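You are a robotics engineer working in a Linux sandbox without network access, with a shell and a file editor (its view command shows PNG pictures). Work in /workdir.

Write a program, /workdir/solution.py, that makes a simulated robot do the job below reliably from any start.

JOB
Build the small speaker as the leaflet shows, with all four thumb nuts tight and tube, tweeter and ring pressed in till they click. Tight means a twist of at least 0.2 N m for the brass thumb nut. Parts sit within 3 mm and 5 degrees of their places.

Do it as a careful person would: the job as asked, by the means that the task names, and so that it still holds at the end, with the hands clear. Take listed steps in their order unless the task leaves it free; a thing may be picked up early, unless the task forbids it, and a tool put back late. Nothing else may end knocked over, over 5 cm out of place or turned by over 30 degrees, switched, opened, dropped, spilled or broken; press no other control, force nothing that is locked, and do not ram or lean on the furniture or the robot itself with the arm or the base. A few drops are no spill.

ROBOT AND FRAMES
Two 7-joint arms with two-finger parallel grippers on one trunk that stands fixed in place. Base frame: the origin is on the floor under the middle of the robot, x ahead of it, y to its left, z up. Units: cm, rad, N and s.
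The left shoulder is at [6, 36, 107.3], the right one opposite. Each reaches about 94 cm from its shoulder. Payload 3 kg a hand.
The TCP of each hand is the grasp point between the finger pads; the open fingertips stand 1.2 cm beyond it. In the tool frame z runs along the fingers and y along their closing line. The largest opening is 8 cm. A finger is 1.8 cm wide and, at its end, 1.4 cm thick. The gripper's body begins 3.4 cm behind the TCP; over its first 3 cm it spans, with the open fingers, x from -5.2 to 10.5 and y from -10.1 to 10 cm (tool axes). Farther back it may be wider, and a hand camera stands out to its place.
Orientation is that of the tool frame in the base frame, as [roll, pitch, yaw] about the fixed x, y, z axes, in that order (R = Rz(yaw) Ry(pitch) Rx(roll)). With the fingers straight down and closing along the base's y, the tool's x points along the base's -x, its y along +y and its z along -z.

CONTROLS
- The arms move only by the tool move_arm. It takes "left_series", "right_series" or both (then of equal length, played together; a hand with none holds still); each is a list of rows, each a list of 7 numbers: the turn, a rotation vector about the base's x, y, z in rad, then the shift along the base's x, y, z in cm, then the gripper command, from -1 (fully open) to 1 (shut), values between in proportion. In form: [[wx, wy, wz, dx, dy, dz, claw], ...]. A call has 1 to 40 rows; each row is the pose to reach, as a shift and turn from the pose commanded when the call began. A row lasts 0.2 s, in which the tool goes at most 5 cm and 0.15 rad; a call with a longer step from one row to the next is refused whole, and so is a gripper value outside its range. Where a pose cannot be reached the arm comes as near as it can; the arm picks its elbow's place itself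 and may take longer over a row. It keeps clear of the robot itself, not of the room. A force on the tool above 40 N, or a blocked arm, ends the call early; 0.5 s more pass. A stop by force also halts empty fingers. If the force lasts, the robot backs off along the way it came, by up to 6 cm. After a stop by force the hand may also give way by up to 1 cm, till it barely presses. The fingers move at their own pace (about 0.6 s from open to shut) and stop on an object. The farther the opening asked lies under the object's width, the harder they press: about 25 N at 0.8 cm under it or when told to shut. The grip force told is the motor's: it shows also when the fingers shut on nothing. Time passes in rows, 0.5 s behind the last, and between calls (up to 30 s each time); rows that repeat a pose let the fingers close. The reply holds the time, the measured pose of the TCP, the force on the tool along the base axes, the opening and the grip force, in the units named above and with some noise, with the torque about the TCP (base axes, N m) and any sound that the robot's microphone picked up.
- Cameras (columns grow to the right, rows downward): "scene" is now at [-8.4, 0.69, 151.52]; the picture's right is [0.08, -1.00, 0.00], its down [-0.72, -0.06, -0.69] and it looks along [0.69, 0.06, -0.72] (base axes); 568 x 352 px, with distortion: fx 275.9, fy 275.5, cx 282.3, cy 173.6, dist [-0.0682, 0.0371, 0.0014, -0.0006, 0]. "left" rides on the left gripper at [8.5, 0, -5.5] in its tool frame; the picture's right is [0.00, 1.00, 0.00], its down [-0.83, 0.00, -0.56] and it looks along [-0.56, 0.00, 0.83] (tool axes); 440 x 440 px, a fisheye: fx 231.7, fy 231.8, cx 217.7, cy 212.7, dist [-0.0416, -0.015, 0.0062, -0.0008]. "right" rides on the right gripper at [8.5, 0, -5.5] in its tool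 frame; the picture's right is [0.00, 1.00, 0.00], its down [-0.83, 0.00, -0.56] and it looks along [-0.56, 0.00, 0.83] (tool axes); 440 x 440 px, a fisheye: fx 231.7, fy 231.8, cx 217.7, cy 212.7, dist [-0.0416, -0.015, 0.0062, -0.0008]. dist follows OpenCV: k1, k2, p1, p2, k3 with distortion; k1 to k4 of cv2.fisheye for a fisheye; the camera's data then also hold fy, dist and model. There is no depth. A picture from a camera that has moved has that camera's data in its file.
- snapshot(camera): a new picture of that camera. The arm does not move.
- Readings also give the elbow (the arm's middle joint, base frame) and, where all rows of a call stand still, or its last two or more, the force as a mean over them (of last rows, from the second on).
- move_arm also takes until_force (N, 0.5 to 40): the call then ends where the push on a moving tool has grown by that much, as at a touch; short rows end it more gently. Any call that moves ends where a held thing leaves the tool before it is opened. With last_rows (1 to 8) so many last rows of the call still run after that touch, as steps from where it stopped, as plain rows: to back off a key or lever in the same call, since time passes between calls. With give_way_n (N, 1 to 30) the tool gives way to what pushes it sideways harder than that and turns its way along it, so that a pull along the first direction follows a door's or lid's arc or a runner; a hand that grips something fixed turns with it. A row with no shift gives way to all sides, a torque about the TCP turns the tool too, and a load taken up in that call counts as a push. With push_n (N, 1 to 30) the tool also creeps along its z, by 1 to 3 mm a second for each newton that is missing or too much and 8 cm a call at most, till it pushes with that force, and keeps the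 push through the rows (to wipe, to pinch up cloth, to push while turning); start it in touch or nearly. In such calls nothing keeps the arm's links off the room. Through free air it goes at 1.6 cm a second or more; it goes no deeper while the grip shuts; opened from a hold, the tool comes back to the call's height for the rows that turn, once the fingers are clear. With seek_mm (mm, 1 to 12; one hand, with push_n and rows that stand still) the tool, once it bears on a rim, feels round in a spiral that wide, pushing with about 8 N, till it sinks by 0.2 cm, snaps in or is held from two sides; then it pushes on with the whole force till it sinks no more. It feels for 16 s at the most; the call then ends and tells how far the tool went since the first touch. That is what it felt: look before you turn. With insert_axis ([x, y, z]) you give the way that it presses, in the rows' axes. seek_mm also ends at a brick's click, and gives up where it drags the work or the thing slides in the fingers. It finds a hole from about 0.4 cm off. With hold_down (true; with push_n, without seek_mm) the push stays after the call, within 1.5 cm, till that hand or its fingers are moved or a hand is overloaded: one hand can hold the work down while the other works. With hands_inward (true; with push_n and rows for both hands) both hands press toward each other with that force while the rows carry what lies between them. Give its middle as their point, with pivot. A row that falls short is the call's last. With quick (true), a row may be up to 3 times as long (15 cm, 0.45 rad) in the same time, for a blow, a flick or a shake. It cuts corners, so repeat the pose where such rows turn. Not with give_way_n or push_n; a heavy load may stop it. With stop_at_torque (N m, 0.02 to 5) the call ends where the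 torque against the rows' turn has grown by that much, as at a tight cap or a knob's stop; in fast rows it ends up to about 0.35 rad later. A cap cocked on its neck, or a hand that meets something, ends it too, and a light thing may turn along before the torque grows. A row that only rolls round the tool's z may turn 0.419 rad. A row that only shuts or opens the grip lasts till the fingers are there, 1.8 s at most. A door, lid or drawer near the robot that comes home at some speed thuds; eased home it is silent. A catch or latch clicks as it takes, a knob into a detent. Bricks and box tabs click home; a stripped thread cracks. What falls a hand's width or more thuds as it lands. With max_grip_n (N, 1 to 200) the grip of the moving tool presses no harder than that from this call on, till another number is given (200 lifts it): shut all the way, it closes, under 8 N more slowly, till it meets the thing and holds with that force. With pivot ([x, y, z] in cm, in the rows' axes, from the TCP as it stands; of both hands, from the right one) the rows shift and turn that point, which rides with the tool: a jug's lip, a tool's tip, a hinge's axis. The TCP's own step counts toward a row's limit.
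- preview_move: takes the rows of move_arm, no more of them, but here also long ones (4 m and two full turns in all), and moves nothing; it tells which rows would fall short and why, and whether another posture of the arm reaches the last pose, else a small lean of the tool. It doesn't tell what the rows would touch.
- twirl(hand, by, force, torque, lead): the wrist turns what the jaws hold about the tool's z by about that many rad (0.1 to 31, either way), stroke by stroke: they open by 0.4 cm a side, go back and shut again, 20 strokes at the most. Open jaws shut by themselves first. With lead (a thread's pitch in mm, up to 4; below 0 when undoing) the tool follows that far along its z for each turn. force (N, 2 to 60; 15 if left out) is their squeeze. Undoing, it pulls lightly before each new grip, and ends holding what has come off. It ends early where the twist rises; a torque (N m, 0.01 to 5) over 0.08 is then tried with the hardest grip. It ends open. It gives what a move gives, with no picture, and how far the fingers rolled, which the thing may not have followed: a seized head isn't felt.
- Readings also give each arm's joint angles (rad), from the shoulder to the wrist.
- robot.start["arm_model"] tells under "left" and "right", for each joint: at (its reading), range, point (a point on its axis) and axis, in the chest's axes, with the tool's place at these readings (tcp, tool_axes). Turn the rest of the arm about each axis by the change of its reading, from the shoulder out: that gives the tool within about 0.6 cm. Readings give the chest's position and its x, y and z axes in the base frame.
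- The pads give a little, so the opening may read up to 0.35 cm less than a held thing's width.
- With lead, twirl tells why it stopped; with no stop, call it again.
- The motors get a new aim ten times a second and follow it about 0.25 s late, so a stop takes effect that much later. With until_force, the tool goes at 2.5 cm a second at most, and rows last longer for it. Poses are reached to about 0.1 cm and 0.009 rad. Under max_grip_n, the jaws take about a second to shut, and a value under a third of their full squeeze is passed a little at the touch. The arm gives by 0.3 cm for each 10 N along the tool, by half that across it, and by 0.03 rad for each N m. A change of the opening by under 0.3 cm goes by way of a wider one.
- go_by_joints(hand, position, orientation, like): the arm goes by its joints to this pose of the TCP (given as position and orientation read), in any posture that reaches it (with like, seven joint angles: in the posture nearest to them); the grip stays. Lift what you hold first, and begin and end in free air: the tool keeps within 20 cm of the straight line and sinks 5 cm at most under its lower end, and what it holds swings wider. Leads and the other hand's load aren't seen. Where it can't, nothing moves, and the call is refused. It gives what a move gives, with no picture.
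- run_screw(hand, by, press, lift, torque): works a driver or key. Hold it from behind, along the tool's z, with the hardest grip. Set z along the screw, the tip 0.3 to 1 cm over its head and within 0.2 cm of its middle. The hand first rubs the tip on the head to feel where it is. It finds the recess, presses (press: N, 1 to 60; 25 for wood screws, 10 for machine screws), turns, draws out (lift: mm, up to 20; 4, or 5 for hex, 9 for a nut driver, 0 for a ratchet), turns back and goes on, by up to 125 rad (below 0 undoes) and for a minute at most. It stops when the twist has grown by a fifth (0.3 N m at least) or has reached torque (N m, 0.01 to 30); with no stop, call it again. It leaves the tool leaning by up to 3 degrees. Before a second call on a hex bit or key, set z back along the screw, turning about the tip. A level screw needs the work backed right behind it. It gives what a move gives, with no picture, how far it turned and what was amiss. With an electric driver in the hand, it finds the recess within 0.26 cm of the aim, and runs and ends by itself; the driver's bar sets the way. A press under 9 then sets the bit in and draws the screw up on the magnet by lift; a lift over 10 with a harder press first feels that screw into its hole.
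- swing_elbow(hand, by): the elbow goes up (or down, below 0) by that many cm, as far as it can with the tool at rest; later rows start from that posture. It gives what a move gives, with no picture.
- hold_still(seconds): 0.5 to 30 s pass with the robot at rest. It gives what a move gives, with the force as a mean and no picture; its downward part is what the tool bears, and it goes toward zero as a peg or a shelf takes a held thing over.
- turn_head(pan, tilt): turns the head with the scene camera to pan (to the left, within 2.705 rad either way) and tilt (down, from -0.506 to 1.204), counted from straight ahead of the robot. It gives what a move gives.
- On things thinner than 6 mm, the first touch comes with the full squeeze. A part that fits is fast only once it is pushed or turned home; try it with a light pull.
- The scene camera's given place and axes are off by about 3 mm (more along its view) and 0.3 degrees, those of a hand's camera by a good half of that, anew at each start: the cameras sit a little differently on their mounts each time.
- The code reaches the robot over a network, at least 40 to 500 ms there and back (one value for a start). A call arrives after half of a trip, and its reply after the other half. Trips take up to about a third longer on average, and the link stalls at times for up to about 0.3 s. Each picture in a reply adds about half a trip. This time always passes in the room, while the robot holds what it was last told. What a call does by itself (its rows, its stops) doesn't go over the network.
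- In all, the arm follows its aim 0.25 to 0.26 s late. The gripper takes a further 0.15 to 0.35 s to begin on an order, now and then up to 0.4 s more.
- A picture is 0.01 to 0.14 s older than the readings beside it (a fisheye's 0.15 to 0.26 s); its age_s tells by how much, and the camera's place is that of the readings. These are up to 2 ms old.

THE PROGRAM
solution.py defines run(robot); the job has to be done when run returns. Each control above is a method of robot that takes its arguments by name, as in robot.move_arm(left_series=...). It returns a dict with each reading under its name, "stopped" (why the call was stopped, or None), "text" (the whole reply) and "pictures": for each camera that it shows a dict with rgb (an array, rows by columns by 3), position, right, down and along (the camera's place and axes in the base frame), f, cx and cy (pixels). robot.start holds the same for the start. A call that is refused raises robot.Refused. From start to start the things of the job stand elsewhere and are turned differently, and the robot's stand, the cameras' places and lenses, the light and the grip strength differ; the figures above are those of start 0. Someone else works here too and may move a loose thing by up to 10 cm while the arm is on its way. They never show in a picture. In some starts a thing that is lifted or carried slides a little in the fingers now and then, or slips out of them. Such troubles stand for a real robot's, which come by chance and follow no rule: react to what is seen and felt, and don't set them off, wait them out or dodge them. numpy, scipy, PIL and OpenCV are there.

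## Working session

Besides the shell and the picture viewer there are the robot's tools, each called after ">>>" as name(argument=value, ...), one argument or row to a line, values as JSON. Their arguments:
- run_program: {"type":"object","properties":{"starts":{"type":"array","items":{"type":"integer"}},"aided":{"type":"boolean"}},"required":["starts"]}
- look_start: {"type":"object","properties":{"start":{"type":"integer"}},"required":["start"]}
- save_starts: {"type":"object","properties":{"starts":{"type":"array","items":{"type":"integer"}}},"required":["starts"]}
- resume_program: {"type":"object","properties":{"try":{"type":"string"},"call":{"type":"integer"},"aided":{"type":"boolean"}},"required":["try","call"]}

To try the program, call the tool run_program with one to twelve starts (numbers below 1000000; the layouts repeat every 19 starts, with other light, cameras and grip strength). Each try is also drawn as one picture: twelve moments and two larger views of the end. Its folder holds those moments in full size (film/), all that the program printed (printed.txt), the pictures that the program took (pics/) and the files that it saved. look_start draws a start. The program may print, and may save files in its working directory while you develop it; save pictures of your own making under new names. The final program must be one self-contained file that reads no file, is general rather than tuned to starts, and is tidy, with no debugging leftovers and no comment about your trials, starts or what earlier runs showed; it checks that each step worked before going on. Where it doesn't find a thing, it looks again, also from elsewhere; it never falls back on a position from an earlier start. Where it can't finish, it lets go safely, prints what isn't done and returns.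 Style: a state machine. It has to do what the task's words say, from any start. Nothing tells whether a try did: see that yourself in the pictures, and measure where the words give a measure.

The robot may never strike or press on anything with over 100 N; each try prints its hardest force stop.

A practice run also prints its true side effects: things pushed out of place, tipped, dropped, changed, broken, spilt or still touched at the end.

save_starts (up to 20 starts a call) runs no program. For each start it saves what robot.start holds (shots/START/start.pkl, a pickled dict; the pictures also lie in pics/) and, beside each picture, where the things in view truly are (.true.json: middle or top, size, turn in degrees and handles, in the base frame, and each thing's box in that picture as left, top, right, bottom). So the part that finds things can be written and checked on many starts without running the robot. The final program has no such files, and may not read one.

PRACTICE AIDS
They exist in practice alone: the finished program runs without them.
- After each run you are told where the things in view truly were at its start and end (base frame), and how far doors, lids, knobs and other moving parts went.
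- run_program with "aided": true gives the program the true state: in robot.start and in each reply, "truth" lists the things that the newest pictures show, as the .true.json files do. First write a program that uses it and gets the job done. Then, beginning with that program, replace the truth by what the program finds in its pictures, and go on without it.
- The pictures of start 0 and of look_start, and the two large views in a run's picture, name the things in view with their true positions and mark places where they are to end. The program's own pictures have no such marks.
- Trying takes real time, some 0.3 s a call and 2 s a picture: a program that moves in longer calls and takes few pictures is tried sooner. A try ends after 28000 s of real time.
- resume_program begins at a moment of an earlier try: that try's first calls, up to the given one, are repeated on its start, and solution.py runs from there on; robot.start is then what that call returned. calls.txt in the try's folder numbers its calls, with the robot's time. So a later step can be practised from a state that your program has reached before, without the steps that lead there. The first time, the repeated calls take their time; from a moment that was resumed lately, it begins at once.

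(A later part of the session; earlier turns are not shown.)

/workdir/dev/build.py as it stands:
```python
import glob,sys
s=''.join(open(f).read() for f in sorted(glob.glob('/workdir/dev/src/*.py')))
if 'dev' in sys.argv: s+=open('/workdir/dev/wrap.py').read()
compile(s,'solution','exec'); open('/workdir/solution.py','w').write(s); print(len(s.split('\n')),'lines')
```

```bash
cd /tmp/fake; grep -v '^   [0-9]' 2/log.txt | awk '/choose .left woofer/{f=1} f' | grep  'grasp\|cab True' | head -24 | cut -c1-170; for n in 4 13 14; do grep -v '^   [0-9]' $n/log.txt | grep -A6 -B2 '== set_down' | grep 'grasp\|load\|sight' | cut -c1-150; echo; done
```

```text
      grasp left [82.95 28.8  78.44] lean,yaw -0.0 -0.0 0.06 open 7.6 direct True cost 0.29 woofer
      grasp left [82.99 28.79 78.38] lean,yaw 0.0 -0.0 0.05 open 7.6 direct True cost 0.09 woofer
      cab True cabinet [76.    3.3  73.77] yaw-0 tilt0.0 ERR [ 0.   -0.   -0.03] tilt 0 dyaw -0
      cab True cabinet [76.01  3.31 73.77] yaw-0 tilt0.0 ERR [ 0.01  0.01 -0.03] tilt 0 dyaw -0
      grasp right [ 82.84 -14.21  78.42] lean,yaw -0.01 -0.13 -0.05 open 6.6 direct False cost 4.98 woofer SHIFT [ 1.52  8.   -0.  ] BLOCK []
      cab True cabinet [76.01  3.31 73.77] yaw-0 tilt0.0 ERR [ 0.01  0.01 -0.03] tilt 0 dyaw -0
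      cab True cabinet [77.52 11.31 73.77] yaw-0 tilt0.0 ERR [ 0.02  0.01 -0.03] tilt 0 dyaw -0
      grasp right [ 82.84 -14.21  78.42] lean,yaw -0.01 -0.13 -0.05 open 7.6 direct False cost 4.50 woofer
      grasp right [ 82.89 -14.2   78.36] lean,yaw -0.01 -0.13 -0.05 open 7.6 direct False cost 4.30 woofer
      grasp right [ 78.88 -15.72  78.37] lean,yaw -0.0 0.0 0.52 open 7.6 direct False cost 4.21 woofer
      grasp right [ 78.87 -15.71  78.37] lean,yaw -0.0 -0.0 0.52 open 7.6 direct False cost 4.01 woofer
      grasp right [ 78.88 -15.71  78.37] lean,yaw -0.0 0.0 0.52 open 7.6 direct False cost 4.21 woofer
      grasp right [ 78.88 -15.71  78.37] lean,yaw -0.0 -0.0 0.52 open 7.6 direct False cost 4.01 woofer
      grasp right [ 78.88 -15.71  78.37] lean,yaw -0.0 0.0 0.52 open 7.6 direct False cost 4.21 woofer
      grasp right [ 78.87 -15.71  78.37] lean,yaw -0.0 -0.0 0.52 open 7.6 direct False cost 4.01 woofer
      grasp right [ 78.88 -15.71  78.37] lean,yaw -0.0 0.0 0.52 open 7.6 direct False cost 4.21 woofer
      grasp right [ 78.88 -15.71  78.37] lean,yaw -0.0 -0.0 0.52 open 7.6 direct False cost 4.01 woofer
      grasp right [ 78.88 -15.71  78.37] lean,yaw -0.0 0.0 0.52 open 7.6 direct False cost 4.21 woofer
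      grasp right [ 78.87 -15.71  78.37] lean,yaw -0.0 -0.0 0.52 open 7.6 direct False cost 4.01 woofer
      grasp right [ 78.89 -15.71  78.37] lean,yaw -0.0 0.0 0.52 open 7.6 direct False cost 4.21 woofer
      grasp right [ 78.88 -15.71  78.37] lean,yaw -0.0 -0.0 0.52 open 7.6 direct False cost 4.01 woofer
      grasp right [ 78.88 -15.71  78.37] lean,yaw -0.0 0.0 0.52 open 7.6 direct False cost 4.21 woofer
      grasp right [ 78.88 -15.71  78.37] lean,yaw -0.0 -0.0 0.52 open 7.6 direct False cost 4.01 woofer
      grasp right [ 78.88 -15.71  78.37] lean,yaw -0.0 0.0 0.52 open 7.6 direct False cost 4.21 woofer
      grasp right [ 49.38 -16.85  74.9 ] lean,yaw -0.01 -0.78 3.13 open 4.2 direct False cost 4.32 nut
      load nut [ 50.85 -16.84  76.33] yaw171 tilt89.6 ERR [ 0.06 -0.1   0.14] tilt 90 dyaw 81 held [ 0.66 -0.01  1.45] [-0.71 -0.   -0.71]
      grasp right [ 58.75 -19.29  75.48] lean,yaw -0.0 0.0 0.13 open 4.2 direct True cost 0.08 nut
      sight True nut [ 58.94 -19.31  73.77] yaw30 tilt0.0 ERR [ 0.01  0.01 -0.03] tilt 0 dyaw 8
      grasp right [ 58.94 -19.31  75.47] lean,yaw -0.0 0.0 0.38 open 4.2 direct True cost -0.13 nut
      grasp left [49.7  24.36 74.62] lean,yaw 0.05 -0.39 0.12 open 4.2 direct False cost 3.44 nut
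      load nut [49.99 24.41 74.98] yaw142 tilt0.0 ERR [-0.01 -0.   -0.02] tilt 0 dyaw -30 held [0.35 0.01 1.63] [-0.38 -0.   -0.92]
      grasp left [61.87 33.29 75.48] lean,yaw 0.0 0.0 -0.0 open 4.2 direct True cost 0.01 nut
      sight True nut [61.9  33.29 73.77] yaw90 tilt0.0 ERR [ 0.01 -0.   -0.03] tilt 0 dyaw -30
      grasp left [61.9  33.29 75.47] lean,yaw -0.0 0.0 -0.23 open 4.2 direct True cost -0.17 nut

      grasp right [ 88.79 -26.72  74.93] lean,yaw 0.01 -0.38 0.02 open 4.2 direct False cost 10.59 nut
      load nut [ 88.22 -26.73  76.21] yaw-171 tilt90.5 ERR [ 0.01 -0.03  0.  ] tilt 90 dyaw -81 held [ 0.8  -0.    0.46] [-0.92  0.    0.38]
      grasp right [ 80.15 -22.05  75.87] lean,yaw -0.07 0.11 0.52 open 4.2 direct False cost 6.34 nut
      sight True nut [ 79.26 -22.51  74.92] yaw29 tilt82.5 ERR [ 0.   -0.   -0.02] tilt 82 dyaw -42
      grasp right [ 80.14 -22.03  75.83] lean,yaw -0.06 0.11 0.5 open 4.2 direct False cost 6.14 nut
      load nut [ 79.24 -22.5   76.93] yaw29 tilt82.5 ERR [-0.01 -0.   -0.01] tilt 82 dyaw -42 held [0.88 0.01 1.03] [-0.97 -0.   -0.26]
      grasp right [ 59.28 -28.21  75.77] lean,yaw 0.0 0.33 -0.0 open 4.2 direct False cost 3.30 nut
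      sight True nut [ 58.45 -28.22  74.26] yaw-33 tilt39.7 ERR [ 0.01 -0.01 -0.05] tilt 41 dyaw -42
      grasp right [ 59.26 -28.2   75.72] lean,yaw -0.01 0.3 0.02 open 4.2 direct False cost 3.09 nut
      load nut [ 58.46 -28.2   76.26] yaw1 tilt39.7 ERR [ 0.02 -0.   -0.05] tilt 41 dyaw -8 held [0.33 0.02 1.63] [-0.38 -0.   -0.92]
      grasp right [ 58.88 -28.2   75.48] lean,yaw 0.0 0.0 -0.0 open 4.2 direct True cost 0.04 nut
      sight True nut [ 58.83 -28.18  73.78] yaw-0 tilt0.0 ERR [ 0.01  0.01 -0.02] tilt 0 dyaw -6
      grasp right [ 58.83 -28.18  75.48] lean,yaw -0.0 0.0 -0.13 open 4.2 direct True cost -0.15 nut
      grasp left [54.19 43.89 78.03] lean,yaw 0.0 0.0 0.12 open 5.4 direct False cost 2.83 tube
      load tube [54.18 43.89 74.98] yaw-106 tilt0.0 ERR [-0.02 -0.01 -0.02] tilt 0 dyaw 2 held [ 0.01 -0.01  5.05] [-0.  0. -1.]
      grasp left [62.09 41.72 74.67] lean,yaw -0.35 -0.08 -1.33 open 4.2 direct False cost 4.04 nut
      sight True nut [62.08 40.92 73.41] yaw58 tilt34.1 ERR [-0.01  0.01 -0.02] tilt 36 dyaw -42
      grasp left [62.12 41.88 74.82] lean,yaw -0.6 0.03 1.52 open 4.2 direct True cost 0.74 nut
      grasp right [ 65.49 -38.56  75.99] lean,yaw 0.54 0.0 -1.57 open 6.4 direct False cost 4.50 tweeter
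      load tweeter [ 65.48 -36.17  76.22] yaw-90 tilt60.9 ERR [-0.01  0.02  0.02] tilt 61 dyaw 79 held [ 1.15 -0.    2.75] [-0.5  -0.   -0.87]
      grasp left [ 58.88 -17.7   76.83] lean,yaw -0.0 0.0 -1.05 open 6.4 direct True cost 0.24 tweeter
      sight True tweeter [ 58.88 -17.69  73.78] yaw30 tilt0.0 ERR [-0.01 -0.01 -0.02] tilt 0 dyaw 68
      grasp left [ 58.88 -17.69  76.83] lean,yaw -0.0 0.0 -0.99 open 6.4 direct True cost 0.03 tweeter

      grasp left [54.38 47.33 75.49] lean,yaw -0.77 -0.0 1.57 open 5.4 direct False cost 3.97 tube
      load tube [54.41 42.57 76.3 ] yaw90 tilt81.6 ERR [-0.01 -0.02  0.02] tilt 82 dyaw 49 held [ 2.58 -0.03  4.17] [-0.61 -0.   -0.79]
      grasp left [53.88 33.29 78.83] lean,yaw -0.0 0.0 0.0 open 5.4 direct True cost 0.02 tube
      sight True tube [53.88 33.27 73.78] yaw0 tilt0.0 ERR [-0.01 -0.01 -0.01] tilt 0 dyaw 9
      grasp left [53.88 33.27 78.83] lean,yaw -0.0 0.0 0.12 open 5.4 direct True cost -0.17 tube
```

```bash
cd /workdir; python dev/build.py dev; grep SHIFT /tmp/fake/2/log.txt | cut -c7-170
```

```text
1927 lines
grasp left [58.91 46.8  75.68] lean,yaw -0.16 0.0 0.55 open 4.4 direct True cost 1.10 board SHIFT [-4.5 -2.   0. ] BLOCK []
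grasp right [ 72.8  -12.48  76.65] lean,yaw 0.01 -0.12 0.32 open 5.6 direct False cost 5.23 pad SHIFT [ 4.   0.5 -0. ] BLOCK []
grasp right [ 65.38 -12.72  76.67] lean,yaw -0.0 0.0 0.52 open 6.6 direct True cost 1.14 pad SHIFT [-4. -1.  0.] BLOCK []
grasp left [82.95 28.8  78.44] lean,yaw -0.0 -0.0 0.06 open 6.6 direct True cost 1.59 woofer SHIFT [-1.  -1.5  0. ] BLOCK []
grasp right [ 82.84 -14.21  78.42] lean,yaw -0.01 -0.13 -0.05 open 6.6 direct False cost 4.98 woofer SHIFT [ 1.52  8.   -0.  ] BLOCK []
grasp right [ 63.87 -18.7   78.37] lean,yaw -0.0 0.0 0.52 open 7.6 direct True cost 1.19 woofer SHIFT [-1.5 -3.5  0. ] BLOCK []
grasp right [ 55.25 -30.64  74.68] lean,yaw -0.03 0.1 0.31 open 4.2 direct True cost 2.53 nut SHIFT [  1.5 -12.   -0. ] BLOCK []
grasp left [69.47 25.45 75.48] lean,yaw -0.04 -0.09 -0.4 open 4.2 direct True cost 1.60 nut SHIFT [-1.5  6.   0. ] BLOCK []
grasp right [ 69.38 -34.63  75.99] lean,yaw 0.02 -0.08 -0.09 open 6.4 direct True cost 1.03 tweeter SHIFT [-0.  -7.5 -0. ] BLOCK []
grasp right [ 70.82 -24.58  75.23] lean,yaw -0.0 0.0 0.82 open 5.3 direct True cost 1.99 ring SHIFT [0.  1.5 0. ] BLOCK []
```

>>> run_program(
  starts=[0,1,2,3,4,5,7,9,12,13,14,17],
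  aided=true,
)

```text
start 0: the program ran to its end; ended at 272 s after 138 calls; force stops 0; side effects: none; picture: runs/021_start0/film.png
truly, at the start (base frame, cm): open speaker cabinet middle [76.5, 7.3, 79.3], turned -90.0 degrees; crossover board middle [66.1, 37.7, 74.7], turned 79.0 degrees; speaker baffle middle [59.0, 7.3, 74.9], turned -90.0 degrees; damping pad middle [73.0, 48.5, 74.7], turned -139.0 degrees; fibre gasket middle [77.5, 39.8, 74.6], turned -90.0 degrees; small woofer middle [78.0, 28.8, 76.0], turned -87.0 degrees; damping pad middle [64.1, -17.7, 75.0], turned -7.0 degrees; fibre gasket middle [77.5, -25.2, 74.6], turned -90.0 degrees; small woofer middle [78.0, -14.2, 76.0], turned -93.0 degrees; brass thumb nut middle [64.9, 27.2, 74.5], turned -178.0 degrees; brass thumb nut middle [56.0, 27.2, 74.5], turned 44.0 degrees; brass thumb nut middle [67.8, -32.1, 73.7], turned 35.0 degrees; brass thumb nut middle [50.5, -12.2, 73.9], turned 152.0 degrees; dome tweeter middle [58.0, -33.8, 74.8], turned -24.0 degrees; waveguide ring middle [74.6, -32.0, 74.2], turned 2.0 degrees; bass tube middle [87.1, 35.3, 76.0], turned -168.0 degrees
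truly, at the end (base frame, cm): open speaker cabinet middle [76.5, 7.5, 79.3], turned -90.0 degrees; crossover board middle [76.5, 7.4, 76.3], turned 91.0 degrees; speaker baffle middle [59.0, 7.3, 74.9], turned -90.0 degrees; damping pad middle [76.4, 15.8, 76.2], turned -90.0 degrees; fibre gasket middle [77.5, 39.8, 74.6], turned -90.0 degrees; small woofer middle [78.0, 28.8, 76.0], turned -87.0 degrees; damping pad middle [64.1, -17.7, 75.0], turned -7.0 degrees; fibre gasket middle [77.5, -25.2, 74.6], turned -90.0 degrees; small woofer middle [78.0, -14.2, 76.0], turned -93.0 degrees; brass thumb nut middle [64.9, 27.2, 74.5], turned -178.0 degrees; brass thumb nut middle [56.0, 27.2, 74.5], turned 44.0 degrees; brass thumb nut middle [67.8, -32.1, 73.7], turned 35.0 degrees; brass thumb nut middle [50.5, -12.2, 73.9], turned 152.0 degrees; dome tweeter middle [58.0, -33.8, 74.8], turned -24.0 degrees; waveguide ring middle [74.6, -32.0, 74.2], turned 2.0 degrees; bass tube middle [87.1, 35.3, 76.0], turned -168.0 degrees
left pad: the part does not sit in its place
left pad: the pad cannot be gripped as it lies
left pad: the pad cannot be gripped as it lies
left pad: the pad cannot be gripped as it lies
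left pad: the pad cannot be gripped as it lies
left pad: the part does not sit in its place
left pad: the pad cannot be gripped as it lies
left pad: the pad cannot be gripped as it lies
left pad: the pad cannot be gripped as it lies
left pad: the pad cannot be gripped as it lies
left pad: the pad cannot be gripped as it lies
Not done: left pad, right pad, baffle, right gasket, left gasket, left woofer, right woofer, right front nut, right rear nut, left front nut, left rear nut, tube, tweeter, ring
t 272 calls 138 pics 51 cpu 59 mem 202

start 1: the program ran to its end; ended at 455 s after 189 calls; force stops 0; side effects: none; picture: runs/021_start1/film.png
truly, at the start (base frame, cm): open speaker cabinet middle [81.5, -7.7, 79.3], turned -90.0 degrees; crossover board middle [59.9, 33.4, 74.4], turned -29.0 degrees; speaker baffle middle [64.0, -7.7, 74.9], turned -90.0 degrees; damping pad middle [72.2, 23.6, 75.0], turned -90.0 degrees; fibre gasket middle [82.5, 24.8, 74.6], turned -90.0 degrees; small woofer middle [86.5, 14.7, 76.0], turned -106.0 degrees; damping pad middle [71.7, -29.1, 75.0], turned -139.0 degrees; fibre gasket middle [82.5, -40.2, 74.6], turned -90.0 degrees; small woofer middle [86.5, -30.5, 76.0], turned 75.0 degrees; brass thumb nut middle [54.9, -0.6, 73.7], turned -7.0 degrees; brass thumb nut middle [74.2, 31.7, 74.2], turned 6.0 degrees; brass thumb nut middle [73.9, -50.3, 73.7], turned 54.0 degrees; brass thumb nut middle [58.2, -44.5, 74.5], turned 67.0 degrees; dome tweeter middle [61.1, -51.0, 74.8], turned -14.0 degrees; waveguide ring middle [72.8, -39.3, 74.4], turned -91.0 degrees; bass tube middle [86.0, 34.1, 75.2], turned -87.0 degrees
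truly, at the end (base frame, cm): open speaker cabinet middle [77.0, -5.5, 79.3], turned -91.0 degrees; crossover board middle [76.9, -5.5, 76.3], turned -91.0 degrees; speaker baffle middle [64.0, -7.7, 74.9], turned -90.0 degrees; damping pad middle [77.1, 2.9, 76.2], turned -91.0 degrees; fibre gasket middle [82.5, 24.8, 74.6], turned -90.0 degrees; small woofer middle [86.5, 14.7, 76.0], turned -106.0 degrees; damping pad middle [76.6, -13.7, 76.2], turned -91.0 degrees; fibre gasket middle [82.5, -40.2, 74.6], turned -90.0 degrees; small woofer middle [86.5, -30.5, 76.0], turned 75.0 degrees; brass thumb nut middle [54.9, -0.6, 73.7], turned -7.0 degrees; brass thumb nut middle [74.2, 31.7, 74.2], turned 6.0 degrees; brass thumb nut middle [73.9, -50.3, 73.7], turned 54.0 degrees; brass thumb nut middle [58.2, -44.5, 74.5], turned 67.0 degrees; dome tweeter middle [61.1, -51.0, 74.8], turned -14.0 degrees; waveguide ring middle [72.8, -39.3, 74.4], turned -91.0 degrees; bass tube middle [86.0, 34.1, 75.2], turned -87.0 degrees
right pad: the pad is not where it was
right pad: the part does not sit in its place
right pad: the pad cannot be gripped as it lies
right pad: the pad cannot be gripped as it lies
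right pad: the pad cannot be gripped as it lies
right pad: the pad cannot be gripped as it lies
right pad: the pad cannot be gripped as it lies
right pad: the pad cannot be gripped as it lies
right pad: the pad cannot be gripped as it lies
right pad: the pad cannot be gripped as it lies
right pad: the pad cannot be gripped as it lies
Not done: right pad, baffle, right gasket, left gasket, left woofer, right woofer, right front nut, right rear nut, left front nut, left rear nut, tube, tweeter, ring
t 454 calls 189 pics 62 cpu 77 mem 203

start 2: the program ran to its end; ended at 281 s after 142 calls; force stops 0; side effects: none; picture: runs/021_start2/film.png
truly, at the start (base frame, cm): open speaker cabinet middle [81.5, 7.3, 79.3], turned -90.0 degrees; crossover board middle [58.9, 46.6, 74.5], turned 121.0 degrees; speaker baffle middle [64.0, 7.3, 74.9], turned -90.0 degrees; damping pad middle [71.4, 32.3, 75.0], turned 179.0 degrees; fibre gasket middle [82.5, 39.8, 74.6], turned -90.0 degrees; small woofer middle [83.0, 28.8, 76.0], turned -87.0 degrees; damping pad middle [72.9, -12.5, 75.0], turned -72.0 degrees; fibre gasket middle [82.5, -25.2, 74.6], turned -90.0 degrees; small woofer middle [83.0, -14.2, 76.0], turned -93.0 degrees; brass thumb nut middle [60.4, 39.5, 74.5], turned 133.0 degrees; brass thumb nut middle [69.5, 25.4, 74.5], turned 150.0 degrees; brass thumb nut middle [55.1, -30.7, 73.7], turned -101.0 degrees; brass thumb nut middle [60.7, -34.8, 73.7], turned 28.0 degrees; dome tweeter middle [69.5, -34.6, 74.8], turned 103.0 degrees; waveguide ring middle [70.8, -24.6, 74.4], turned -46.0 degrees; bass tube middle [68.9, 48.7, 75.2], turned 139.0 degrees
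truly, at the end (base frame, cm): open speaker cabinet middle [77.2, 5.9, 79.3], turned -90.0 degrees; crossover board middle [77.2, 5.9, 76.3], turned 90.0 degrees; speaker baffle middle [64.0, 7.3, 74.9], turned -90.0 degrees; damping pad middle [77.1, 14.1, 76.2], turned -90.0 degrees; fibre gasket middle [82.5, 39.8, 74.6], turned -90.0 degrees; small woofer middle [83.0, 28.8, 76.0], turned -87.0 degrees; damping pad middle [72.9, -12.5, 75.0], turned -72.0 degrees; fibre gasket middle [82.5, -25.2, 74.6], turned -90.0 degrees; small woofer middle [83.0, -14.2, 76.0], turned -93.0 degrees; brass thumb nut middle [60.4, 39.5, 74.5], turned 133.0 degrees; brass thumb nut middle [69.5, 25.4, 74.5], turned 150.0 degrees; brass thumb nut middle [55.1, -30.7, 73.7], turned -101.0 degrees; brass thumb nut middle [60.7, -34.8, 73.7], turned 28.0 degrees; dome tweeter middle [69.5, -34.6, 74.8], turned 103.0 degrees; waveguide ring middle [70.8, -24.6, 74.4], turned -46.0 degrees; bass tube middle [68.9, 48.7, 75.2], turned 139.0 degrees
left pad: the part does not sit in its place
left pad: the pad cannot be gripped as it lies
left pad: the pad cannot be gripped as it lies
left pad: the pad cannot be gripped as it lies
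left pad: the pad cannot be gripped as it lies
left pad: the pad cannot be gripped as it lies
left pad: the pad cannot be gripped as it lies
left pad: the pad cannot be gripped as it lies
left pad: the pad cannot be gripped as it lies
left pad: the pad cannot be gripped as it lies
left pad: the pad cannot be gripped as it lies
Not done: left pad, right pad, baffle, right gasket, left gasket, left woofer, right woofer, right front nut, right rear nut, left front nut, left rear nut, tube, tweeter, ring
t 281 calls 142 pics 51 cpu 57 mem 203

start 3: the program ran to its end; ended at 376 s after 161 calls; force stops 0; side effects: none; picture: runs/021_start3/film.png
truly, at the start (base frame, cm): open speaker cabinet middle [81.5, 2.3, 79.3], turned -90.0 degrees; crossover board middle [86.8, 43.6, 73.9], turned -6.0 degrees; speaker baffle middle [64.0, 2.3, 74.9], turned -90.0 degrees; damping pad middle [72.1, 31.1, 75.0], turned 141.0 degrees; fibre gasket middle [82.5, 34.8, 74.6], turned -90.0 degrees; small woofer middle [73.7, 22.8, 76.0], turned 93.0 degrees; damping pad middle [67.8, -19.3, 75.0], turned 109.0 degrees; fibre gasket middle [82.5, -30.2, 74.6], turned -90.0 degrees; small woofer middle [84.1, -22.1, 76.0], turned 82.0 degrees; brass thumb nut middle [56.8, 21.3, 74.5], turned -1.0 degrees; brass thumb nut middle [58.9, 43.8, 73.7], turned 109.0 degrees; brass thumb nut middle [55.7, -22.3, 74.1], turned -15.0 degrees; brass thumb nut middle [56.7, -31.1, 74.5], turned -76.0 degrees; dome tweeter middle [68.8, -35.6, 75.6], turned -3.0 degrees; waveguide ring middle [83.1, -38.0, 73.6], turned -19.0 degrees; bass tube middle [58.4, 37.0, 76.0], turned -127.0 degrees
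truly, at the end (base frame, cm): open speaker cabinet middle [76.7, 4.1, 79.3], turned -92.0 degrees; crossover board middle [76.7, 4.1, 76.3], turned -91.0 degrees; speaker baffle middle [63.9, 2.3, 74.9], turned -91.0 degrees; damping pad middle [77.0, 12.3, 76.2], turned 88.0 degrees; fibre gasket middle [82.5, 34.8, 74.6], turned -90.0 degrees; small woofer middle [73.7, 22.8, 76.0], turned 93.0 degrees; damping pad middle [67.8, -19.3, 75.0], turned 109.0 degrees; fibre gasket middle [82.5, -30.2, 74.6], turned -90.0 degrees; small woofer middle [84.1, -22.1, 76.0], turned 82.0 degrees; brass thumb nut middle [56.8, 21.3, 74.5], turned -1.0 degrees; brass thumb nut middle [58.9, 43.8, 73.7], turned 109.0 degrees; brass thumb nut middle [55.7, -22.3, 74.1], turned -15.0 degrees; brass thumb nut middle [56.7, -31.1, 74.5], turned -76.0 degrees; dome tweeter middle [68.8, -35.6, 75.6], turned -3.0 degrees; waveguide ring middle [83.1, -38.0, 73.6], turned -19.0 degrees; bass tube middle [58.4, 37.0, 76.0], turned -127.0 degrees
left pad: the part does not sit in its place
left pad: the pad cannot be gripped as it lies
left pad: the pad cannot be gripped as it lies
left pad: the pad cannot be gripped as it lies
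left pad: the pad cannot be gripped as it lies
left pad: the pad cannot be gripped as it lies
left pad: the pad cannot be gripped as it lies
left pad: the pad cannot be gripped as it lies
left pad: the pad cannot be gripped as it lies
left pad: the pad cannot be gripped as it lies
left pad: the pad cannot be gripped as it lies
Not done: left pad, right pad, baffle, right gasket, left gasket, left woofer, right woofer, right front nut, right rear nut, left front nut, left rear nut, tube, tweeter, ring
t 375 calls 161 pics 55 cpu 62 mem 203

start 4: the program ran to its end; ended at 1802 s after 542 calls; force stops 0; side effects: none; picture: runs/021_start4/film.png
truly, at the start (base frame, cm): open speaker cabinet middle [76.5, 2.3, 79.3], turned -90.0 degrees; crossover board middle [65.2, 42.9, 74.4], turned 159.0 degrees; speaker baffle middle [59.0, 2.3, 74.9], turned -90.0 degrees; damping pad middle [63.6, 30.4, 75.0], turned -29.0 degrees; fibre gasket middle [77.5, 34.8, 74.6], turned -90.0 degrees; small woofer middle [76.1, 25.1, 76.0], turned 95.0 degrees; damping pad middle [65.0, -19.2, 75.0], turned -86.0 degrees; fibre gasket middle [77.5, -30.2, 74.6], turned -90.0 degrees; small woofer middle [78.0, -19.2, 76.0], turned -93.0 degrees; brass thumb nut middle [50.0, 24.4, 73.7], turned 82.0 degrees; brass thumb nut middle [52.1, 44.5, 73.7], turned 7.0 degrees; brass thumb nut middle [50.1, -16.8, 74.2], turned 82.0 degrees; brass thumb nut middle [55.6, -39.8, 73.7], turned -51.0 degrees; dome tweeter middle [62.6, -27.0, 75.6], turned -107.0 degrees; waveguide ring middle [63.4, -36.5, 74.3], turned 18.0 degrees; bass tube middle [52.5, 35.0, 76.0], turned -78.0 degrees
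truly, at the end (base frame, cm): open speaker cabinet middle [71.7, 4.2, 79.3], turned -93.0 degrees; speaker baffle middle [71.7, 4.3, 82.2], turned -93.0 degrees; fibre gasket middle [72.1, 12.8, 82.8], turned -93.0 degrees; small woofer middle [72.1, 12.7, 81.8], turned 87.0 degrees; fibre gasket middle [71.3, -4.3, 82.8], turned -93.0 degrees; small woofer middle [71.3, -4.2, 81.8], turned -93.0 degrees; brass thumb nut middle [76.2, 12.5, 84.6], turned 154.0 degrees; brass thumb nut middle [68.0, 12.9, 84.6], turned 124.0 degrees; brass thumb nut middle [75.4, -4.4, 84.6], turned 153.0 degrees; brass thumb nut middle [67.2, -4.1, 84.6], turned -142.0 degrees; dome tweeter middle [74.1, 4.2, 83.0], turned -111.0 degrees; waveguide ring middle [74.1, 4.2, 84.3], turned -49.0 degrees; bass tube middle [68.8, 4.5, 81.4], turned -70.0 degrees
right pad: the part does not sit in its place
right pad: the part does not sit in its place
baffle: the part does not go down into its place
The speaker is built.
t 1801 calls 542 pics 111 cpu 82 mem 202

start 5: the program ran to its end; ended at 413 s after 194 calls; force stops 0; side effects: none; picture: runs/021_start5/film.png
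truly, at the start (base frame, cm): open speaker cabinet middle [80.6, -4.4, 79.3], turned -89.0 degrees; crossover board middle [63.6, 39.9, 73.9], turned -160.0 degrees; speaker baffle middle [63.1, -4.6, 74.9], turned -89.0 degrees; damping pad middle [69.4, 14.4, 75.0], turned 168.0 degrees; fibre gasket middle [81.3, 28.1, 74.6], turned -89.0 degrees; small woofer middle [81.9, 17.1, 76.0], turned -86.0 degrees; damping pad middle [72.0, -40.3, 75.0], turned -10.0 degrees; fibre gasket middle [81.9, -36.9, 74.6], turned -89.0 degrees; small woofer middle [79.8, -26.3, 76.0], turned -175.0 degrees; brass thumb nut middle [76.0, 34.5, 74.0], turned 30.0 degrees; brass thumb nut middle [55.9, 22.9, 74.5], turned 19.0 degrees; brass thumb nut middle [55.2, -37.2, 74.1], turned 84.0 degrees; brass thumb nut middle [73.6, -33.5, 74.5], turned -75.0 degrees; dome tweeter middle [57.6, -22.8, 75.6], turned -102.0 degrees; waveguide ring middle [66.5, -27.3, 74.4], turned -114.0 degrees; bass tube middle [81.9, 38.8, 74.6], turned -164.0 degrees
truly, at the end (base frame, cm): open speaker cabinet middle [76.2, -5.7, 79.3], turned -89.0 degrees; crossover board middle [76.2, -5.7, 76.3], turned 91.0 degrees; speaker baffle middle [63.1, -4.6, 74.9], turned -89.0 degrees; damping pad middle [75.9, 2.7, 76.2], turned -88.0 degrees; fibre gasket middle [81.3, 28.1, 74.6], turned -89.0 degrees; small woofer middle [81.9, 17.1, 76.0], turned -86.0 degrees; damping pad middle [76.2, -13.9, 76.2], turned -88.0 degrees; fibre gasket middle [81.9, -36.9, 74.6], turned -89.0 degrees; small woofer middle [79.8, -26.3, 76.0], turned -175.0 degrees; brass thumb nut middle [76.0, 34.5, 74.0], turned 30.0 degrees; brass thumb nut middle [55.9, 22.9, 74.5], turned 19.0 degrees; brass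 thumb nut middle [55.2, -37.2, 74.1], turned 84.0 degrees; brass thumb nut middle [73.6, -33.5, 74.5], turned -75.0 degrees; dome tweeter middle [57.6, -22.8, 75.6], turned -102.0 degrees; waveguide ring middle [66.5, -27.3, 74.4], turned -114.0 degrees; bass tube middle [81.9, 38.8, 74.6], turned -164.0 degrees
board: the board is not where it was
right pad: the part does not sit in its place
right pad: the pad cannot be gripped as it lies
right pad: the pad cannot be gripped as it lies
right pad: the pad cannot be gripped as it lies
right pad: the pad cannot be gripped as it lies
right pad: the pad cannot be gripped as it lies
right pad: the pad cannot be gripped as it lies
right pad: the pad cannot be gripped as it lies
right pad: the pad cannot be gripped as it lies
right pad: the pad cannot be gripped as it lies
right pad: the pad cannot be gripped as it lies
Not done: right pad, baffle, right gasket, left gasket, left woofer, right woofer, right front nut, right rear nut, left front nut, left rear nut, tube, tweeter, ring
t 413 calls 194 pics 64 cpu 88 mem 202

start 7: the program ran to its end; ended at 350 s after 157 calls; force stops 0; side effects: none; picture: runs/021_start7/film.png
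truly, at the start (base frame, cm): open speaker cabinet middle [71.5, -2.7, 79.3], turned -90.0 degrees; crossover board middle [61.0, 39.2, 74.3], turned -130.0 degrees; speaker baffle middle [54.0, -2.7, 74.9], turned -90.0 degrees; damping pad middle [49.9, 17.0, 75.0], turned 70.0 degrees; fibre gasket middle [72.5, 29.8, 74.6], turned -90.0 degrees; small woofer middle [70.6, 21.2, 76.0], turned 108.0 degrees; damping pad middle [51.3, -23.7, 75.0], turned -5.0 degrees; fibre gasket middle [72.5, -35.2, 74.6], turned -90.0 degrees; small woofer middle [69.2, -23.9, 76.0], turned -56.0 degrees; brass thumb nut middle [54.4, 28.3, 74.5], turned 120.0 degrees; brass thumb nut middle [68.4, 38.5, 73.7], turned 31.0 degrees; brass thumb nut middle [45.1, -29.4, 73.7], turned -11.0 degrees; brass thumb nut middle [56.3, -38.5, 74.5], turned -108.0 degrees; dome tweeter middle [71.6, -44.2, 74.8], turned 19.0 degrees; waveguide ring middle [51.5, -44.8, 73.6], turned -132.0 degrees; bass tube middle [74.4, 39.4, 75.2], turned 176.0 degrees
truly, at the end (base frame, cm): open speaker cabinet middle [71.5, -2.7, 79.3], turned -90.0 degrees; crossover board middle [71.5, -2.7, 76.3], turned -90.0 degrees; speaker baffle middle [54.0, -2.7, 74.9], turned -90.0 degrees; damping pad middle [71.3, 5.8, 76.2], turned 91.0 degrees; fibre gasket middle [72.5, 29.8, 74.6], turned -90.0 degrees; small woofer middle [70.6, 21.2, 76.0], turned 108.0 degrees; damping pad middle [51.3, -23.7, 75.0], turned -5.0 degrees; fibre gasket middle [72.5, -35.2, 74.6], turned -90.0 degrees; small woofer middle [69.2, -23.9, 76.0], turned -56.0 degrees; brass thumb nut middle [54.4, 28.3, 74.5], turned 120.0 degrees; brass thumb nut middle [68.4, 38.5, 73.7], turned 31.0 degrees; brass thumb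 nut middle [45.1, -29.4, 73.7], turned -11.0 degrees; brass thumb nut middle [56.3, -38.5, 74.5], turned -108.0 degrees; dome tweeter middle [71.6, -44.2, 74.8], turned 19.0 degrees; waveguide ring middle [51.5, -44.8, 73.6], turned -132.0 degrees; bass tube middle [74.4, 39.4, 75.2], turned 176.0 degrees
left pad: the part does not sit in its place
left pad: the pad cannot be gripped as it lies
left pad: the part does not sit in its place
left pad: the pad cannot be gripped as it lies
left pad: the part does not sit in its place
left pad: the pad cannot be gripped as it lies
left pad: the pad cannot be gripped as it lies
left pad: the part does not sit in its place
left pad: the part does not sit in its place
left pad: the part does not sit in its place
left pad: the pad cannot be gripped as it lies
Not done: left pad, right pad, baffle, right gasket, left gasket, left woofer, right woofer, right front nut, right rear nut, left front nut, left rear nut, tube, tweeter, ring
t 350 calls 157 pics 59 cpu 66 mem 201

start 9: the program ran to its end; ended at 340 s after 144 calls; force stops 0; side effects: none; picture: runs/021_start9/film.png
truly, at the start (base frame, cm): open speaker cabinet middle [71.5, -7.7, 79.3], turned -90.0 degrees; crossover board middle [57.9, 22.9, 74.7], turned 95.0 degrees; speaker baffle middle [54.0, -7.7, 74.9], turned -90.0 degrees; damping pad middle [48.5, 11.6, 75.0], turned 159.0 degrees; fibre gasket middle [72.5, 24.8, 74.6], turned -90.0 degrees; small woofer middle [82.3, 22.8, 76.0], turned 179.0 degrees; damping pad middle [61.8, -27.6, 75.0], turned 19.0 degrees; fibre gasket middle [72.5, -40.2, 74.6], turned -90.0 degrees; small woofer middle [76.7, -31.0, 76.0], turned -109.0 degrees; brass thumb nut middle [63.7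, 34.6, 73.7], turned 30.0 degrees; brass thumb nut middle [52.8, 34.7, 73.7], turned 131.0 degrees; brass thumb nut middle [59.2, -39.4, 74.5], turned 80.0 degrees; brass thumb nut middle [48.0, -31.4, 74.5], turned 149.0 degrees; dome tweeter middle [63.4, -49.6, 74.8], turned 15.0 degrees; waveguide ring middle [47.8, -42.0, 74.4], turned -84.0 degrees; bass tube middle [60.8, 12.6, 76.0], turned 147.0 degrees
truly, at the end (base frame, cm): open speaker cabinet middle [71.5, -7.7, 79.3], turned -90.0 degrees; crossover board middle [71.5, -7.7, 76.3], turned 90.0 degrees; speaker baffle middle [54.0, -7.7, 74.9], turned -90.0 degrees; damping pad middle [71.2, 0.7, 76.2], turned -90.0 degrees; fibre gasket middle [72.5, 24.8, 74.6], turned -90.0 degrees; small woofer middle [82.3, 22.8, 76.0], turned 179.0 degrees; damping pad middle [61.8, -27.6, 75.0], turned 19.0 degrees; fibre gasket middle [72.5, -40.2, 74.6], turned -90.0 degrees; small woofer middle [76.7, -31.0, 76.0], turned -109.0 degrees; brass thumb nut middle [63.7, 34.6, 73.7], turned 30.0 degrees; brass thumb nut middle [52.8, 34.7, 73.7], turned 131.0 degrees; brass thumb nut middle [59.2, -39.4, 74.5], turned 80.0 degrees; brass thumb nut middle [48.0, -31.4, 74.5], turned 149.0 degrees; dome tweeter middle [63.4, -49.6, 74.8], turned 15.0 degrees; waveguide ring middle [47.8, -42.0, 74.4], turned -84.0 degrees; bass tube middle [60.8, 12.6, 76.0], turned 147.0 degrees
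left pad: the part does not sit in its place
left pad: the pad cannot be gripped as it lies
left pad: the pad cannot be gripped as it lies
left pad: the pad cannot be gripped as it lies
left pad: the pad cannot be gripped as it lies
left pad: the pad cannot be gripped as it lies
left pad: the pad cannot be gripped as it lies
left pad: the pad cannot be gripped as it lies
left pad: the pad cannot be gripped as it lies
left pad: the pad cannot be gripped as it lies
left pad: the pad cannot be gripped as it lies
Not done: left pad, right pad, baffle, right gasket, left gasket, left woofer, right woofer, right front nut, right rear nut, left front nut, left rear nut, tube, tweeter, ring
t 340 calls 144 pics 49 cpu 80 mem 204

start 12: the program ran to its end; ended at 290 s after 151 calls; force stops 0; side effects: none; picture: runs/021_start12/film.png
truly, at the start (base frame, cm): open speaker cabinet middle [81.5, 2.3, 79.3], turned -90.0 degrees; crossover board middle [69.0, 37.5, 74.7], turned -70.0 degrees; speaker baffle middle [64.0, 2.3, 74.9], turned -90.0 degrees; damping pad middle [69.2, 22.6, 75.0], turned 67.0 degrees; fibre gasket middle [82.5, 34.8, 74.6], turned -90.0 degrees; small woofer middle [83.0, 23.8, 76.0], turned -87.0 degrees; damping pad middle [75.6, -16.4, 75.0], turned -89.0 degrees; fibre gasket middle [82.5, -30.2, 74.6], turned -90.0 degrees; small woofer middle [86.3, -20.7, 76.0], turned -2.0 degrees; brass thumb nut middle [60.3, 36.5, 74.5], turned -66.0 degrees; brass thumb nut middle [57.4, 44.2, 73.7], turned 50.0 degrees; brass thumb nut middle [62.3, -22.3, 74.5], turned 77.0 degrees; brass thumb nut middle [55.8, -26.5, 74.1], turned -55.0 degrees; dome tweeter middle [63.2, -39.0, 74.8], turned 132.0 degrees;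 waveguide ring middle [70.5, -40.9, 73.6], turned -86.0 degrees; bass tube middle [78.0, 44.7, 75.2], turned -164.0 degrees
truly, at the end (base frame, cm): open speaker cabinet middle [77.3, 3.8, 79.3], turned -90.0 degrees; crossover board middle [77.3, 3.8, 76.3], turned -90.0 degrees; speaker baffle middle [64.0, 2.3, 74.9], turned -90.0 degrees; damping pad middle [77.2, 12.0, 76.2], turned 90.0 degrees; fibre gasket middle [82.5, 34.8, 74.6], turned -90.0 degrees; small woofer middle [83.0, 23.8, 76.0], turned -87.0 degrees; damping pad middle [75.6, -16.4, 75.0], turned -89.0 degrees; fibre gasket middle [82.5, -30.2, 74.6], turned -90.0 degrees; small woofer middle [86.3, -20.7, 76.0], turned -2.0 degrees; brass thumb nut middle [60.3, 36.5, 74.5], turned -66.0 degrees; brass thumb nut middle [57.4, 44.2, 73.7], turned 50.0 degrees; brass thumb nut middle [62.3, -22.3, 74.5], turned 77.0 degrees; brass thumb nut middle [55.8, -26.5, 74.1], turned -55.0 degrees; dome tweeter middle [63.2, -39.0, 74.8], turned 132.0 degrees; waveguide ring middle [70.5, -40.9, 73.6], turned -86.0 degrees; bass tube middle [78.0, 44.7, 75.2], turned -164.0 degrees
left pad: the part does not sit in its place
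left pad: the pad cannot be gripped as it lies
left pad: the pad cannot be gripped as it lies
left pad: the pad cannot be gripped as it lies
left pad: the pad cannot be gripped as it lies
left pad: the pad cannot be gripped as it lies
left pad: the pad cannot be gripped as it lies
left pad: the pad cannot be gripped as it lies
left pad: the pad cannot be gripped as it lies
left pad: the pad cannot be gripped as it lies
left pad: the pad cannot be gripped as it lies
Not done: left pad, right pad, baffle, right gasket, left gasket, left woofer, right woofer, right front nut, right rear nut, left front nut, left rear nut, tube, tweeter, ring
t 290 calls 151 pics 53 cpu 59 mem 203

start 13: the program ran to its end; ended at 767 s after 345 calls; force stops 0; side effects: none; picture: runs/021_start13/film.png
truly, at the start (base frame, cm): open speaker cabinet middle [76.5, 2.3, 79.3], turned -90.0 degrees; crossover board middle [60.3, 31.5, 74.7], turned -75.0 degrees; speaker baffle middle [59.0, 2.3, 74.9], turned -90.0 degrees; damping pad middle [62.8, 22.8, 75.0], turned 143.0 degrees; fibre gasket middle [77.5, 34.8, 74.6], turned -90.0 degrees; small woofer middle [81.1, 24.1, 76.0], turned 99.0 degrees; damping pad middle [53.9, -38.7, 74.7], turned 32.0 degrees; fibre gasket middle [77.5, -30.2, 74.6], turned -90.0 degrees; small woofer middle [78.0, -19.2, 76.0], turned -93.0 degrees; brass thumb nut middle [71.5, 28.0, 74.5], turned 2.0 degrees; brass thumb nut middle [62.1, 41.3, 74.0], turned 8.0 degrees; brass thumb nut middle [83.8, -38.8, 73.7], turned 0.0 degrees; brass thumb nut middle [88.9, -26.7, 74.2], turned 97.0 degrees; dome tweeter middle [65.5, -37.8, 75.1], turned -68.0 degrees; waveguide ring middle [65.5, -24.2, 74.4], turned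 -35.0 degrees; bass tube middle [54.2, 43.9, 75.2], turned 162.0 degrees
truly, at the end (base frame, cm): open speaker cabinet middle [70.9, 6.1, 79.3], turned -91.0 degrees; speaker baffle middle [70.9, 6.1, 82.2], turned -91.0 degrees; fibre gasket middle [71.1, 14.6, 82.8], turned -91.0 degrees; small woofer middle [71.1, 14.6, 81.8], turned 89.0 degrees; damping pad middle [70.8, -2.2, 76.2], turned 89.0 degrees; fibre gasket middle [70.7, -2.5, 82.8], turned -91.0 degrees; small woofer middle [70.7, -2.5, 81.8], turned -91.0 degrees; brass thumb nut middle [71.5, 28.0, 74.5], turned 2.0 degrees; brass thumb nut middle [62.1, 41.3, 74.0], turned 8.0 degrees; brass thumb nut middle [66.6, -2.3, 84.6], turned 88.0 degrees; brass thumb nut middle [78.7, -23.5, 75.0], turned 120.0 degrees; dome tweeter middle [65.5, -37.8, 75.1], turned -68.0 degrees; waveguide ring middle [65.5, -24.2, 74.4], turned -35.0 degrees; bass tube middle [54.2, 43.9, 75.2], turned 162.0 degrees
baffle: the baffle slipped out of the fingers
right gasket: the gasket slipped out of the fingers
right rear nut: row 1 steps farther than a row can; nothing moved
right rear nut: the arm fell short of its goal
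right rear nut: the arm fell short of its goal
right rear nut: the arm fell short of its goal
right rear nut: the arm fell short of its goal
right rear nut: the arm fell short of its goal
right rear nut: the arm fell short of its goal
right rear nut: the arm fell short of its goal
right rear nut: the arm fell short of its goal
right rear nut: the arm fell short of its goal
right rear nut: the arm fell short of its goal
Not done: right rear nut, left front nut, left rear nut, tube, tweeter, ring
t 767 calls 344 pics 86 cpu 69 mem 202

start 14: the program ran to its end; ended at 332 s after 157 calls; force stops 0; side effects: none; picture: runs/021_start14/film.png
truly, at the start (base frame, cm): open speaker cabinet middle [71.5, 2.3, 79.3], turned -90.0 degrees; crossover board middle [72.2, 44.9, 73.9], turned -55.0 degrees; speaker baffle middle [54.0, 2.3, 74.9], turned -90.0 degrees; damping pad middle [62.3, 25.5, 75.0], turned -47.0 degrees; fibre gasket middle [72.5, 34.8, 74.6], turned -90.0 degrees; small woofer middle [73.0, 23.8, 76.0], turned -87.0 degrees; damping pad middle [58.1, -40.6, 74.2], turned 10.0 degrees; fibre gasket middle [72.5, -30.2, 74.6], turned -90.0 degrees; small woofer middle [75.0, -19.0, 76.0], turned -65.0 degrees; brass thumb nut middle [45.6, 25.9, 74.1], turned 141.0 degrees; brass thumb nut middle [61.2, 39.5, 74.5], turned -41.0 degrees; brass thumb nut middle [56.6, -16.1, 74.5], turned 110.0 degrees; brass thumb nut middle [51.5, -37.9, 73.7], turned 34.0 degrees; dome tweeter middle [73.7, -38.3, 74.8], turned 151.0 degrees; waveguide ring middle [63.2, -28.7, 74.4], turned 3.0 degrees; bass tube middle [54.4, 44.8, 74.6], turned -9.0 degrees
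truly, at the end (base frame, cm): open speaker cabinet middle [67.1, 0.6, 79.3], turned -90.0 degrees; crossover board middle [67.1, 0.6, 76.3], turned -90.0 degrees; speaker baffle middle [54.0, 2.3, 74.9], turned -90.0 degrees; damping pad middle [67.0, 9.1, 76.2], turned -90.0 degrees; fibre gasket middle [72.5, 34.8, 74.6], turned -90.0 degrees; small woofer middle [73.0, 23.8, 76.0], turned -87.0 degrees; damping pad middle [67.1, -7.6, 76.2], turned 91.0 degrees; fibre gasket middle [72.5, -30.2, 74.6], turned -90.0 degrees; small woofer middle [75.0, -19.0, 76.0], turned -65.0 degrees; brass thumb nut middle [45.6, 25.9, 74.1], turned 141.0 degrees; brass thumb nut middle [61.2, 39.5, 74.5], turned -41.0 degrees; brass thumb nut middle [56.6, -16.1, 74.5], turned 110.0 degrees; brass thumb nut middle [51.5, -37.9, 73.7], turned 34.0 degrees; dome tweeter middle [73.7, -38.3, 74.8], turned 151.0 degrees; waveguide ring middle [63.2, -28.7, 74.4], turned 3.0 degrees; bass tube middle [54.4, 44.8, 74.6], turned -9.0 degrees
right pad: the part does not sit in its place
right pad: the pad cannot be gripped as it lies
right pad: the pad cannot be gripped as it lies
right pad: the pad cannot be gripped as it lies
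right pad: the pad cannot be gripped as it lies
right pad: the pad cannot be gripped as it lies
right pad: the pad cannot be gripped as it lies
right pad: the pad cannot be gripped as it lies
right pad: the pad cannot be gripped as it lies
right pad: the pad cannot be gripped as it lies
right pad: the pad cannot be gripped as it lies
Not done: right pad, baffle, right gasket, left gasket, left woofer, right woofer, right front nut, right rear nut, left front nut, left rear nut, tube, tweeter, ring
t 332 calls 157 pics 54 cpu 65 mem 202

start 17: the program ran to its end; ended at 450 s after 223 calls; force stops 0; side effects: none; picture: runs/021_start17/film.png
truly, at the start (base frame, cm): open speaker cabinet middle [76.5, -12.7, 79.3], turned -90.0 degrees; crossover board middle [81.6, 28.6, 74.4], turned 144.0 degrees; speaker baffle middle [59.0, -12.7, 74.9], turned -90.0 degrees; damping pad middle [61.6, 30.2, 74.2], turned 8.0 degrees; fibre gasket middle [77.5, 19.8, 74.6], turned -90.0 degrees; small woofer middle [78.0, 8.8, 76.0], turned -87.0 degrees; damping pad middle [66.7, -37.7, 75.0], turned -116.0 degrees; fibre gasket middle [77.5, -45.2, 74.6], turned -90.0 degrees; small woofer middle [81.2, -38.0, 76.0], turned 92.0 degrees; brass thumb nut middle [57.3, 17.7, 74.5], turned 102.0 degrees; brass thumb nut middle [52.8, 10.5, 74.5], turned -37.0 degrees; brass thumb nut middle [61.2, -55.0, 73.7], turned -4.0 degrees; brass thumb nut middle [70.8, -53.9, 73.7], turned 55.0 degrees; dome tweeter middle [55.0, -32.5, 75.6], turned -168.0 degrees; waveguide ring middle [57.6, -44.3, 74.4], turned 35.0 degrees; bass tube middle [73.5, 29.9, 75.2], turned -107.0 degrees
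truly, at the end (base frame, cm): open speaker cabinet middle [72.2, -12.8, 79.3], turned -90.0 degrees; crossover board middle [72.2, -12.8, 76.3], turned 90.0 degrees; speaker baffle middle [59.0, -12.7, 74.9], turned -90.0 degrees; damping pad middle [72.1, -4.5, 76.2], turned 91.0 degrees; fibre gasket middle [77.5, 19.8, 74.6], turned -90.0 degrees; small woofer middle [78.0, 8.8, 76.0], turned -87.0 degrees; damping pad middle [72.0, -21.1, 76.2], turned -90.0 degrees; fibre gasket middle [77.5, -45.2, 74.6], turned -90.0 degrees; small woofer middle [81.2, -38.0, 76.0], turned 92.0 degrees; brass thumb nut middle [57.3, 17.7, 74.5], turned 102.0 degrees; brass thumb nut middle [52.8, 10.5, 74.5], turned -37.0 degrees; brass thumb nut middle [61.2, -55.0, 73.7], turned -4.0 degrees; brass thumb nut middle [70.8, -53.9, 73.7], turned 55.0 degrees; dome tweeter middle [55.0, -32.5, 75.6], turned -168.0 degrees; waveguide ring middle [57.6, -44.3, 74.4], turned 35.0 degrees; bass tube middle [73.5, 29.9, 75.2], turned -107.0 degrees
left pad: the part does not sit in its place
left pad: the pad cannot be gripped as it lies
left pad: the pad cannot be gripped as it lies
left pad: the pad cannot be gripped as it lies
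left pad: the pad cannot be gripped as it lies
left pad: the pad cannot be gripped as it lies
left pad: the part does not sit in its place
right pad: the part does not sit in its place
right pad: the pad cannot be gripped as it lies
right pad: the pad cannot be gripped as it lies
right pad: the pad cannot be gripped as it lies
right pad: the pad cannot be gripped as it lies
right pad: the pad cannot be gripped as it lies
right pad: the pad cannot be gripped as it lies
right pad: the pad cannot be gripped as it lies
right pad: the pad cannot be gripped as it lies
right pad: the pad cannot be gripped as it lies
right pad: the pad cannot be gripped as it lies
Not done: right pad, baffle, right gasket, left gasket, left woofer, right woofer, right front nut, right rear nut, left front nut, left rear nut, tube, tweeter, ring
t 450 calls 223 pics 77 cpu 92 mem 204
```

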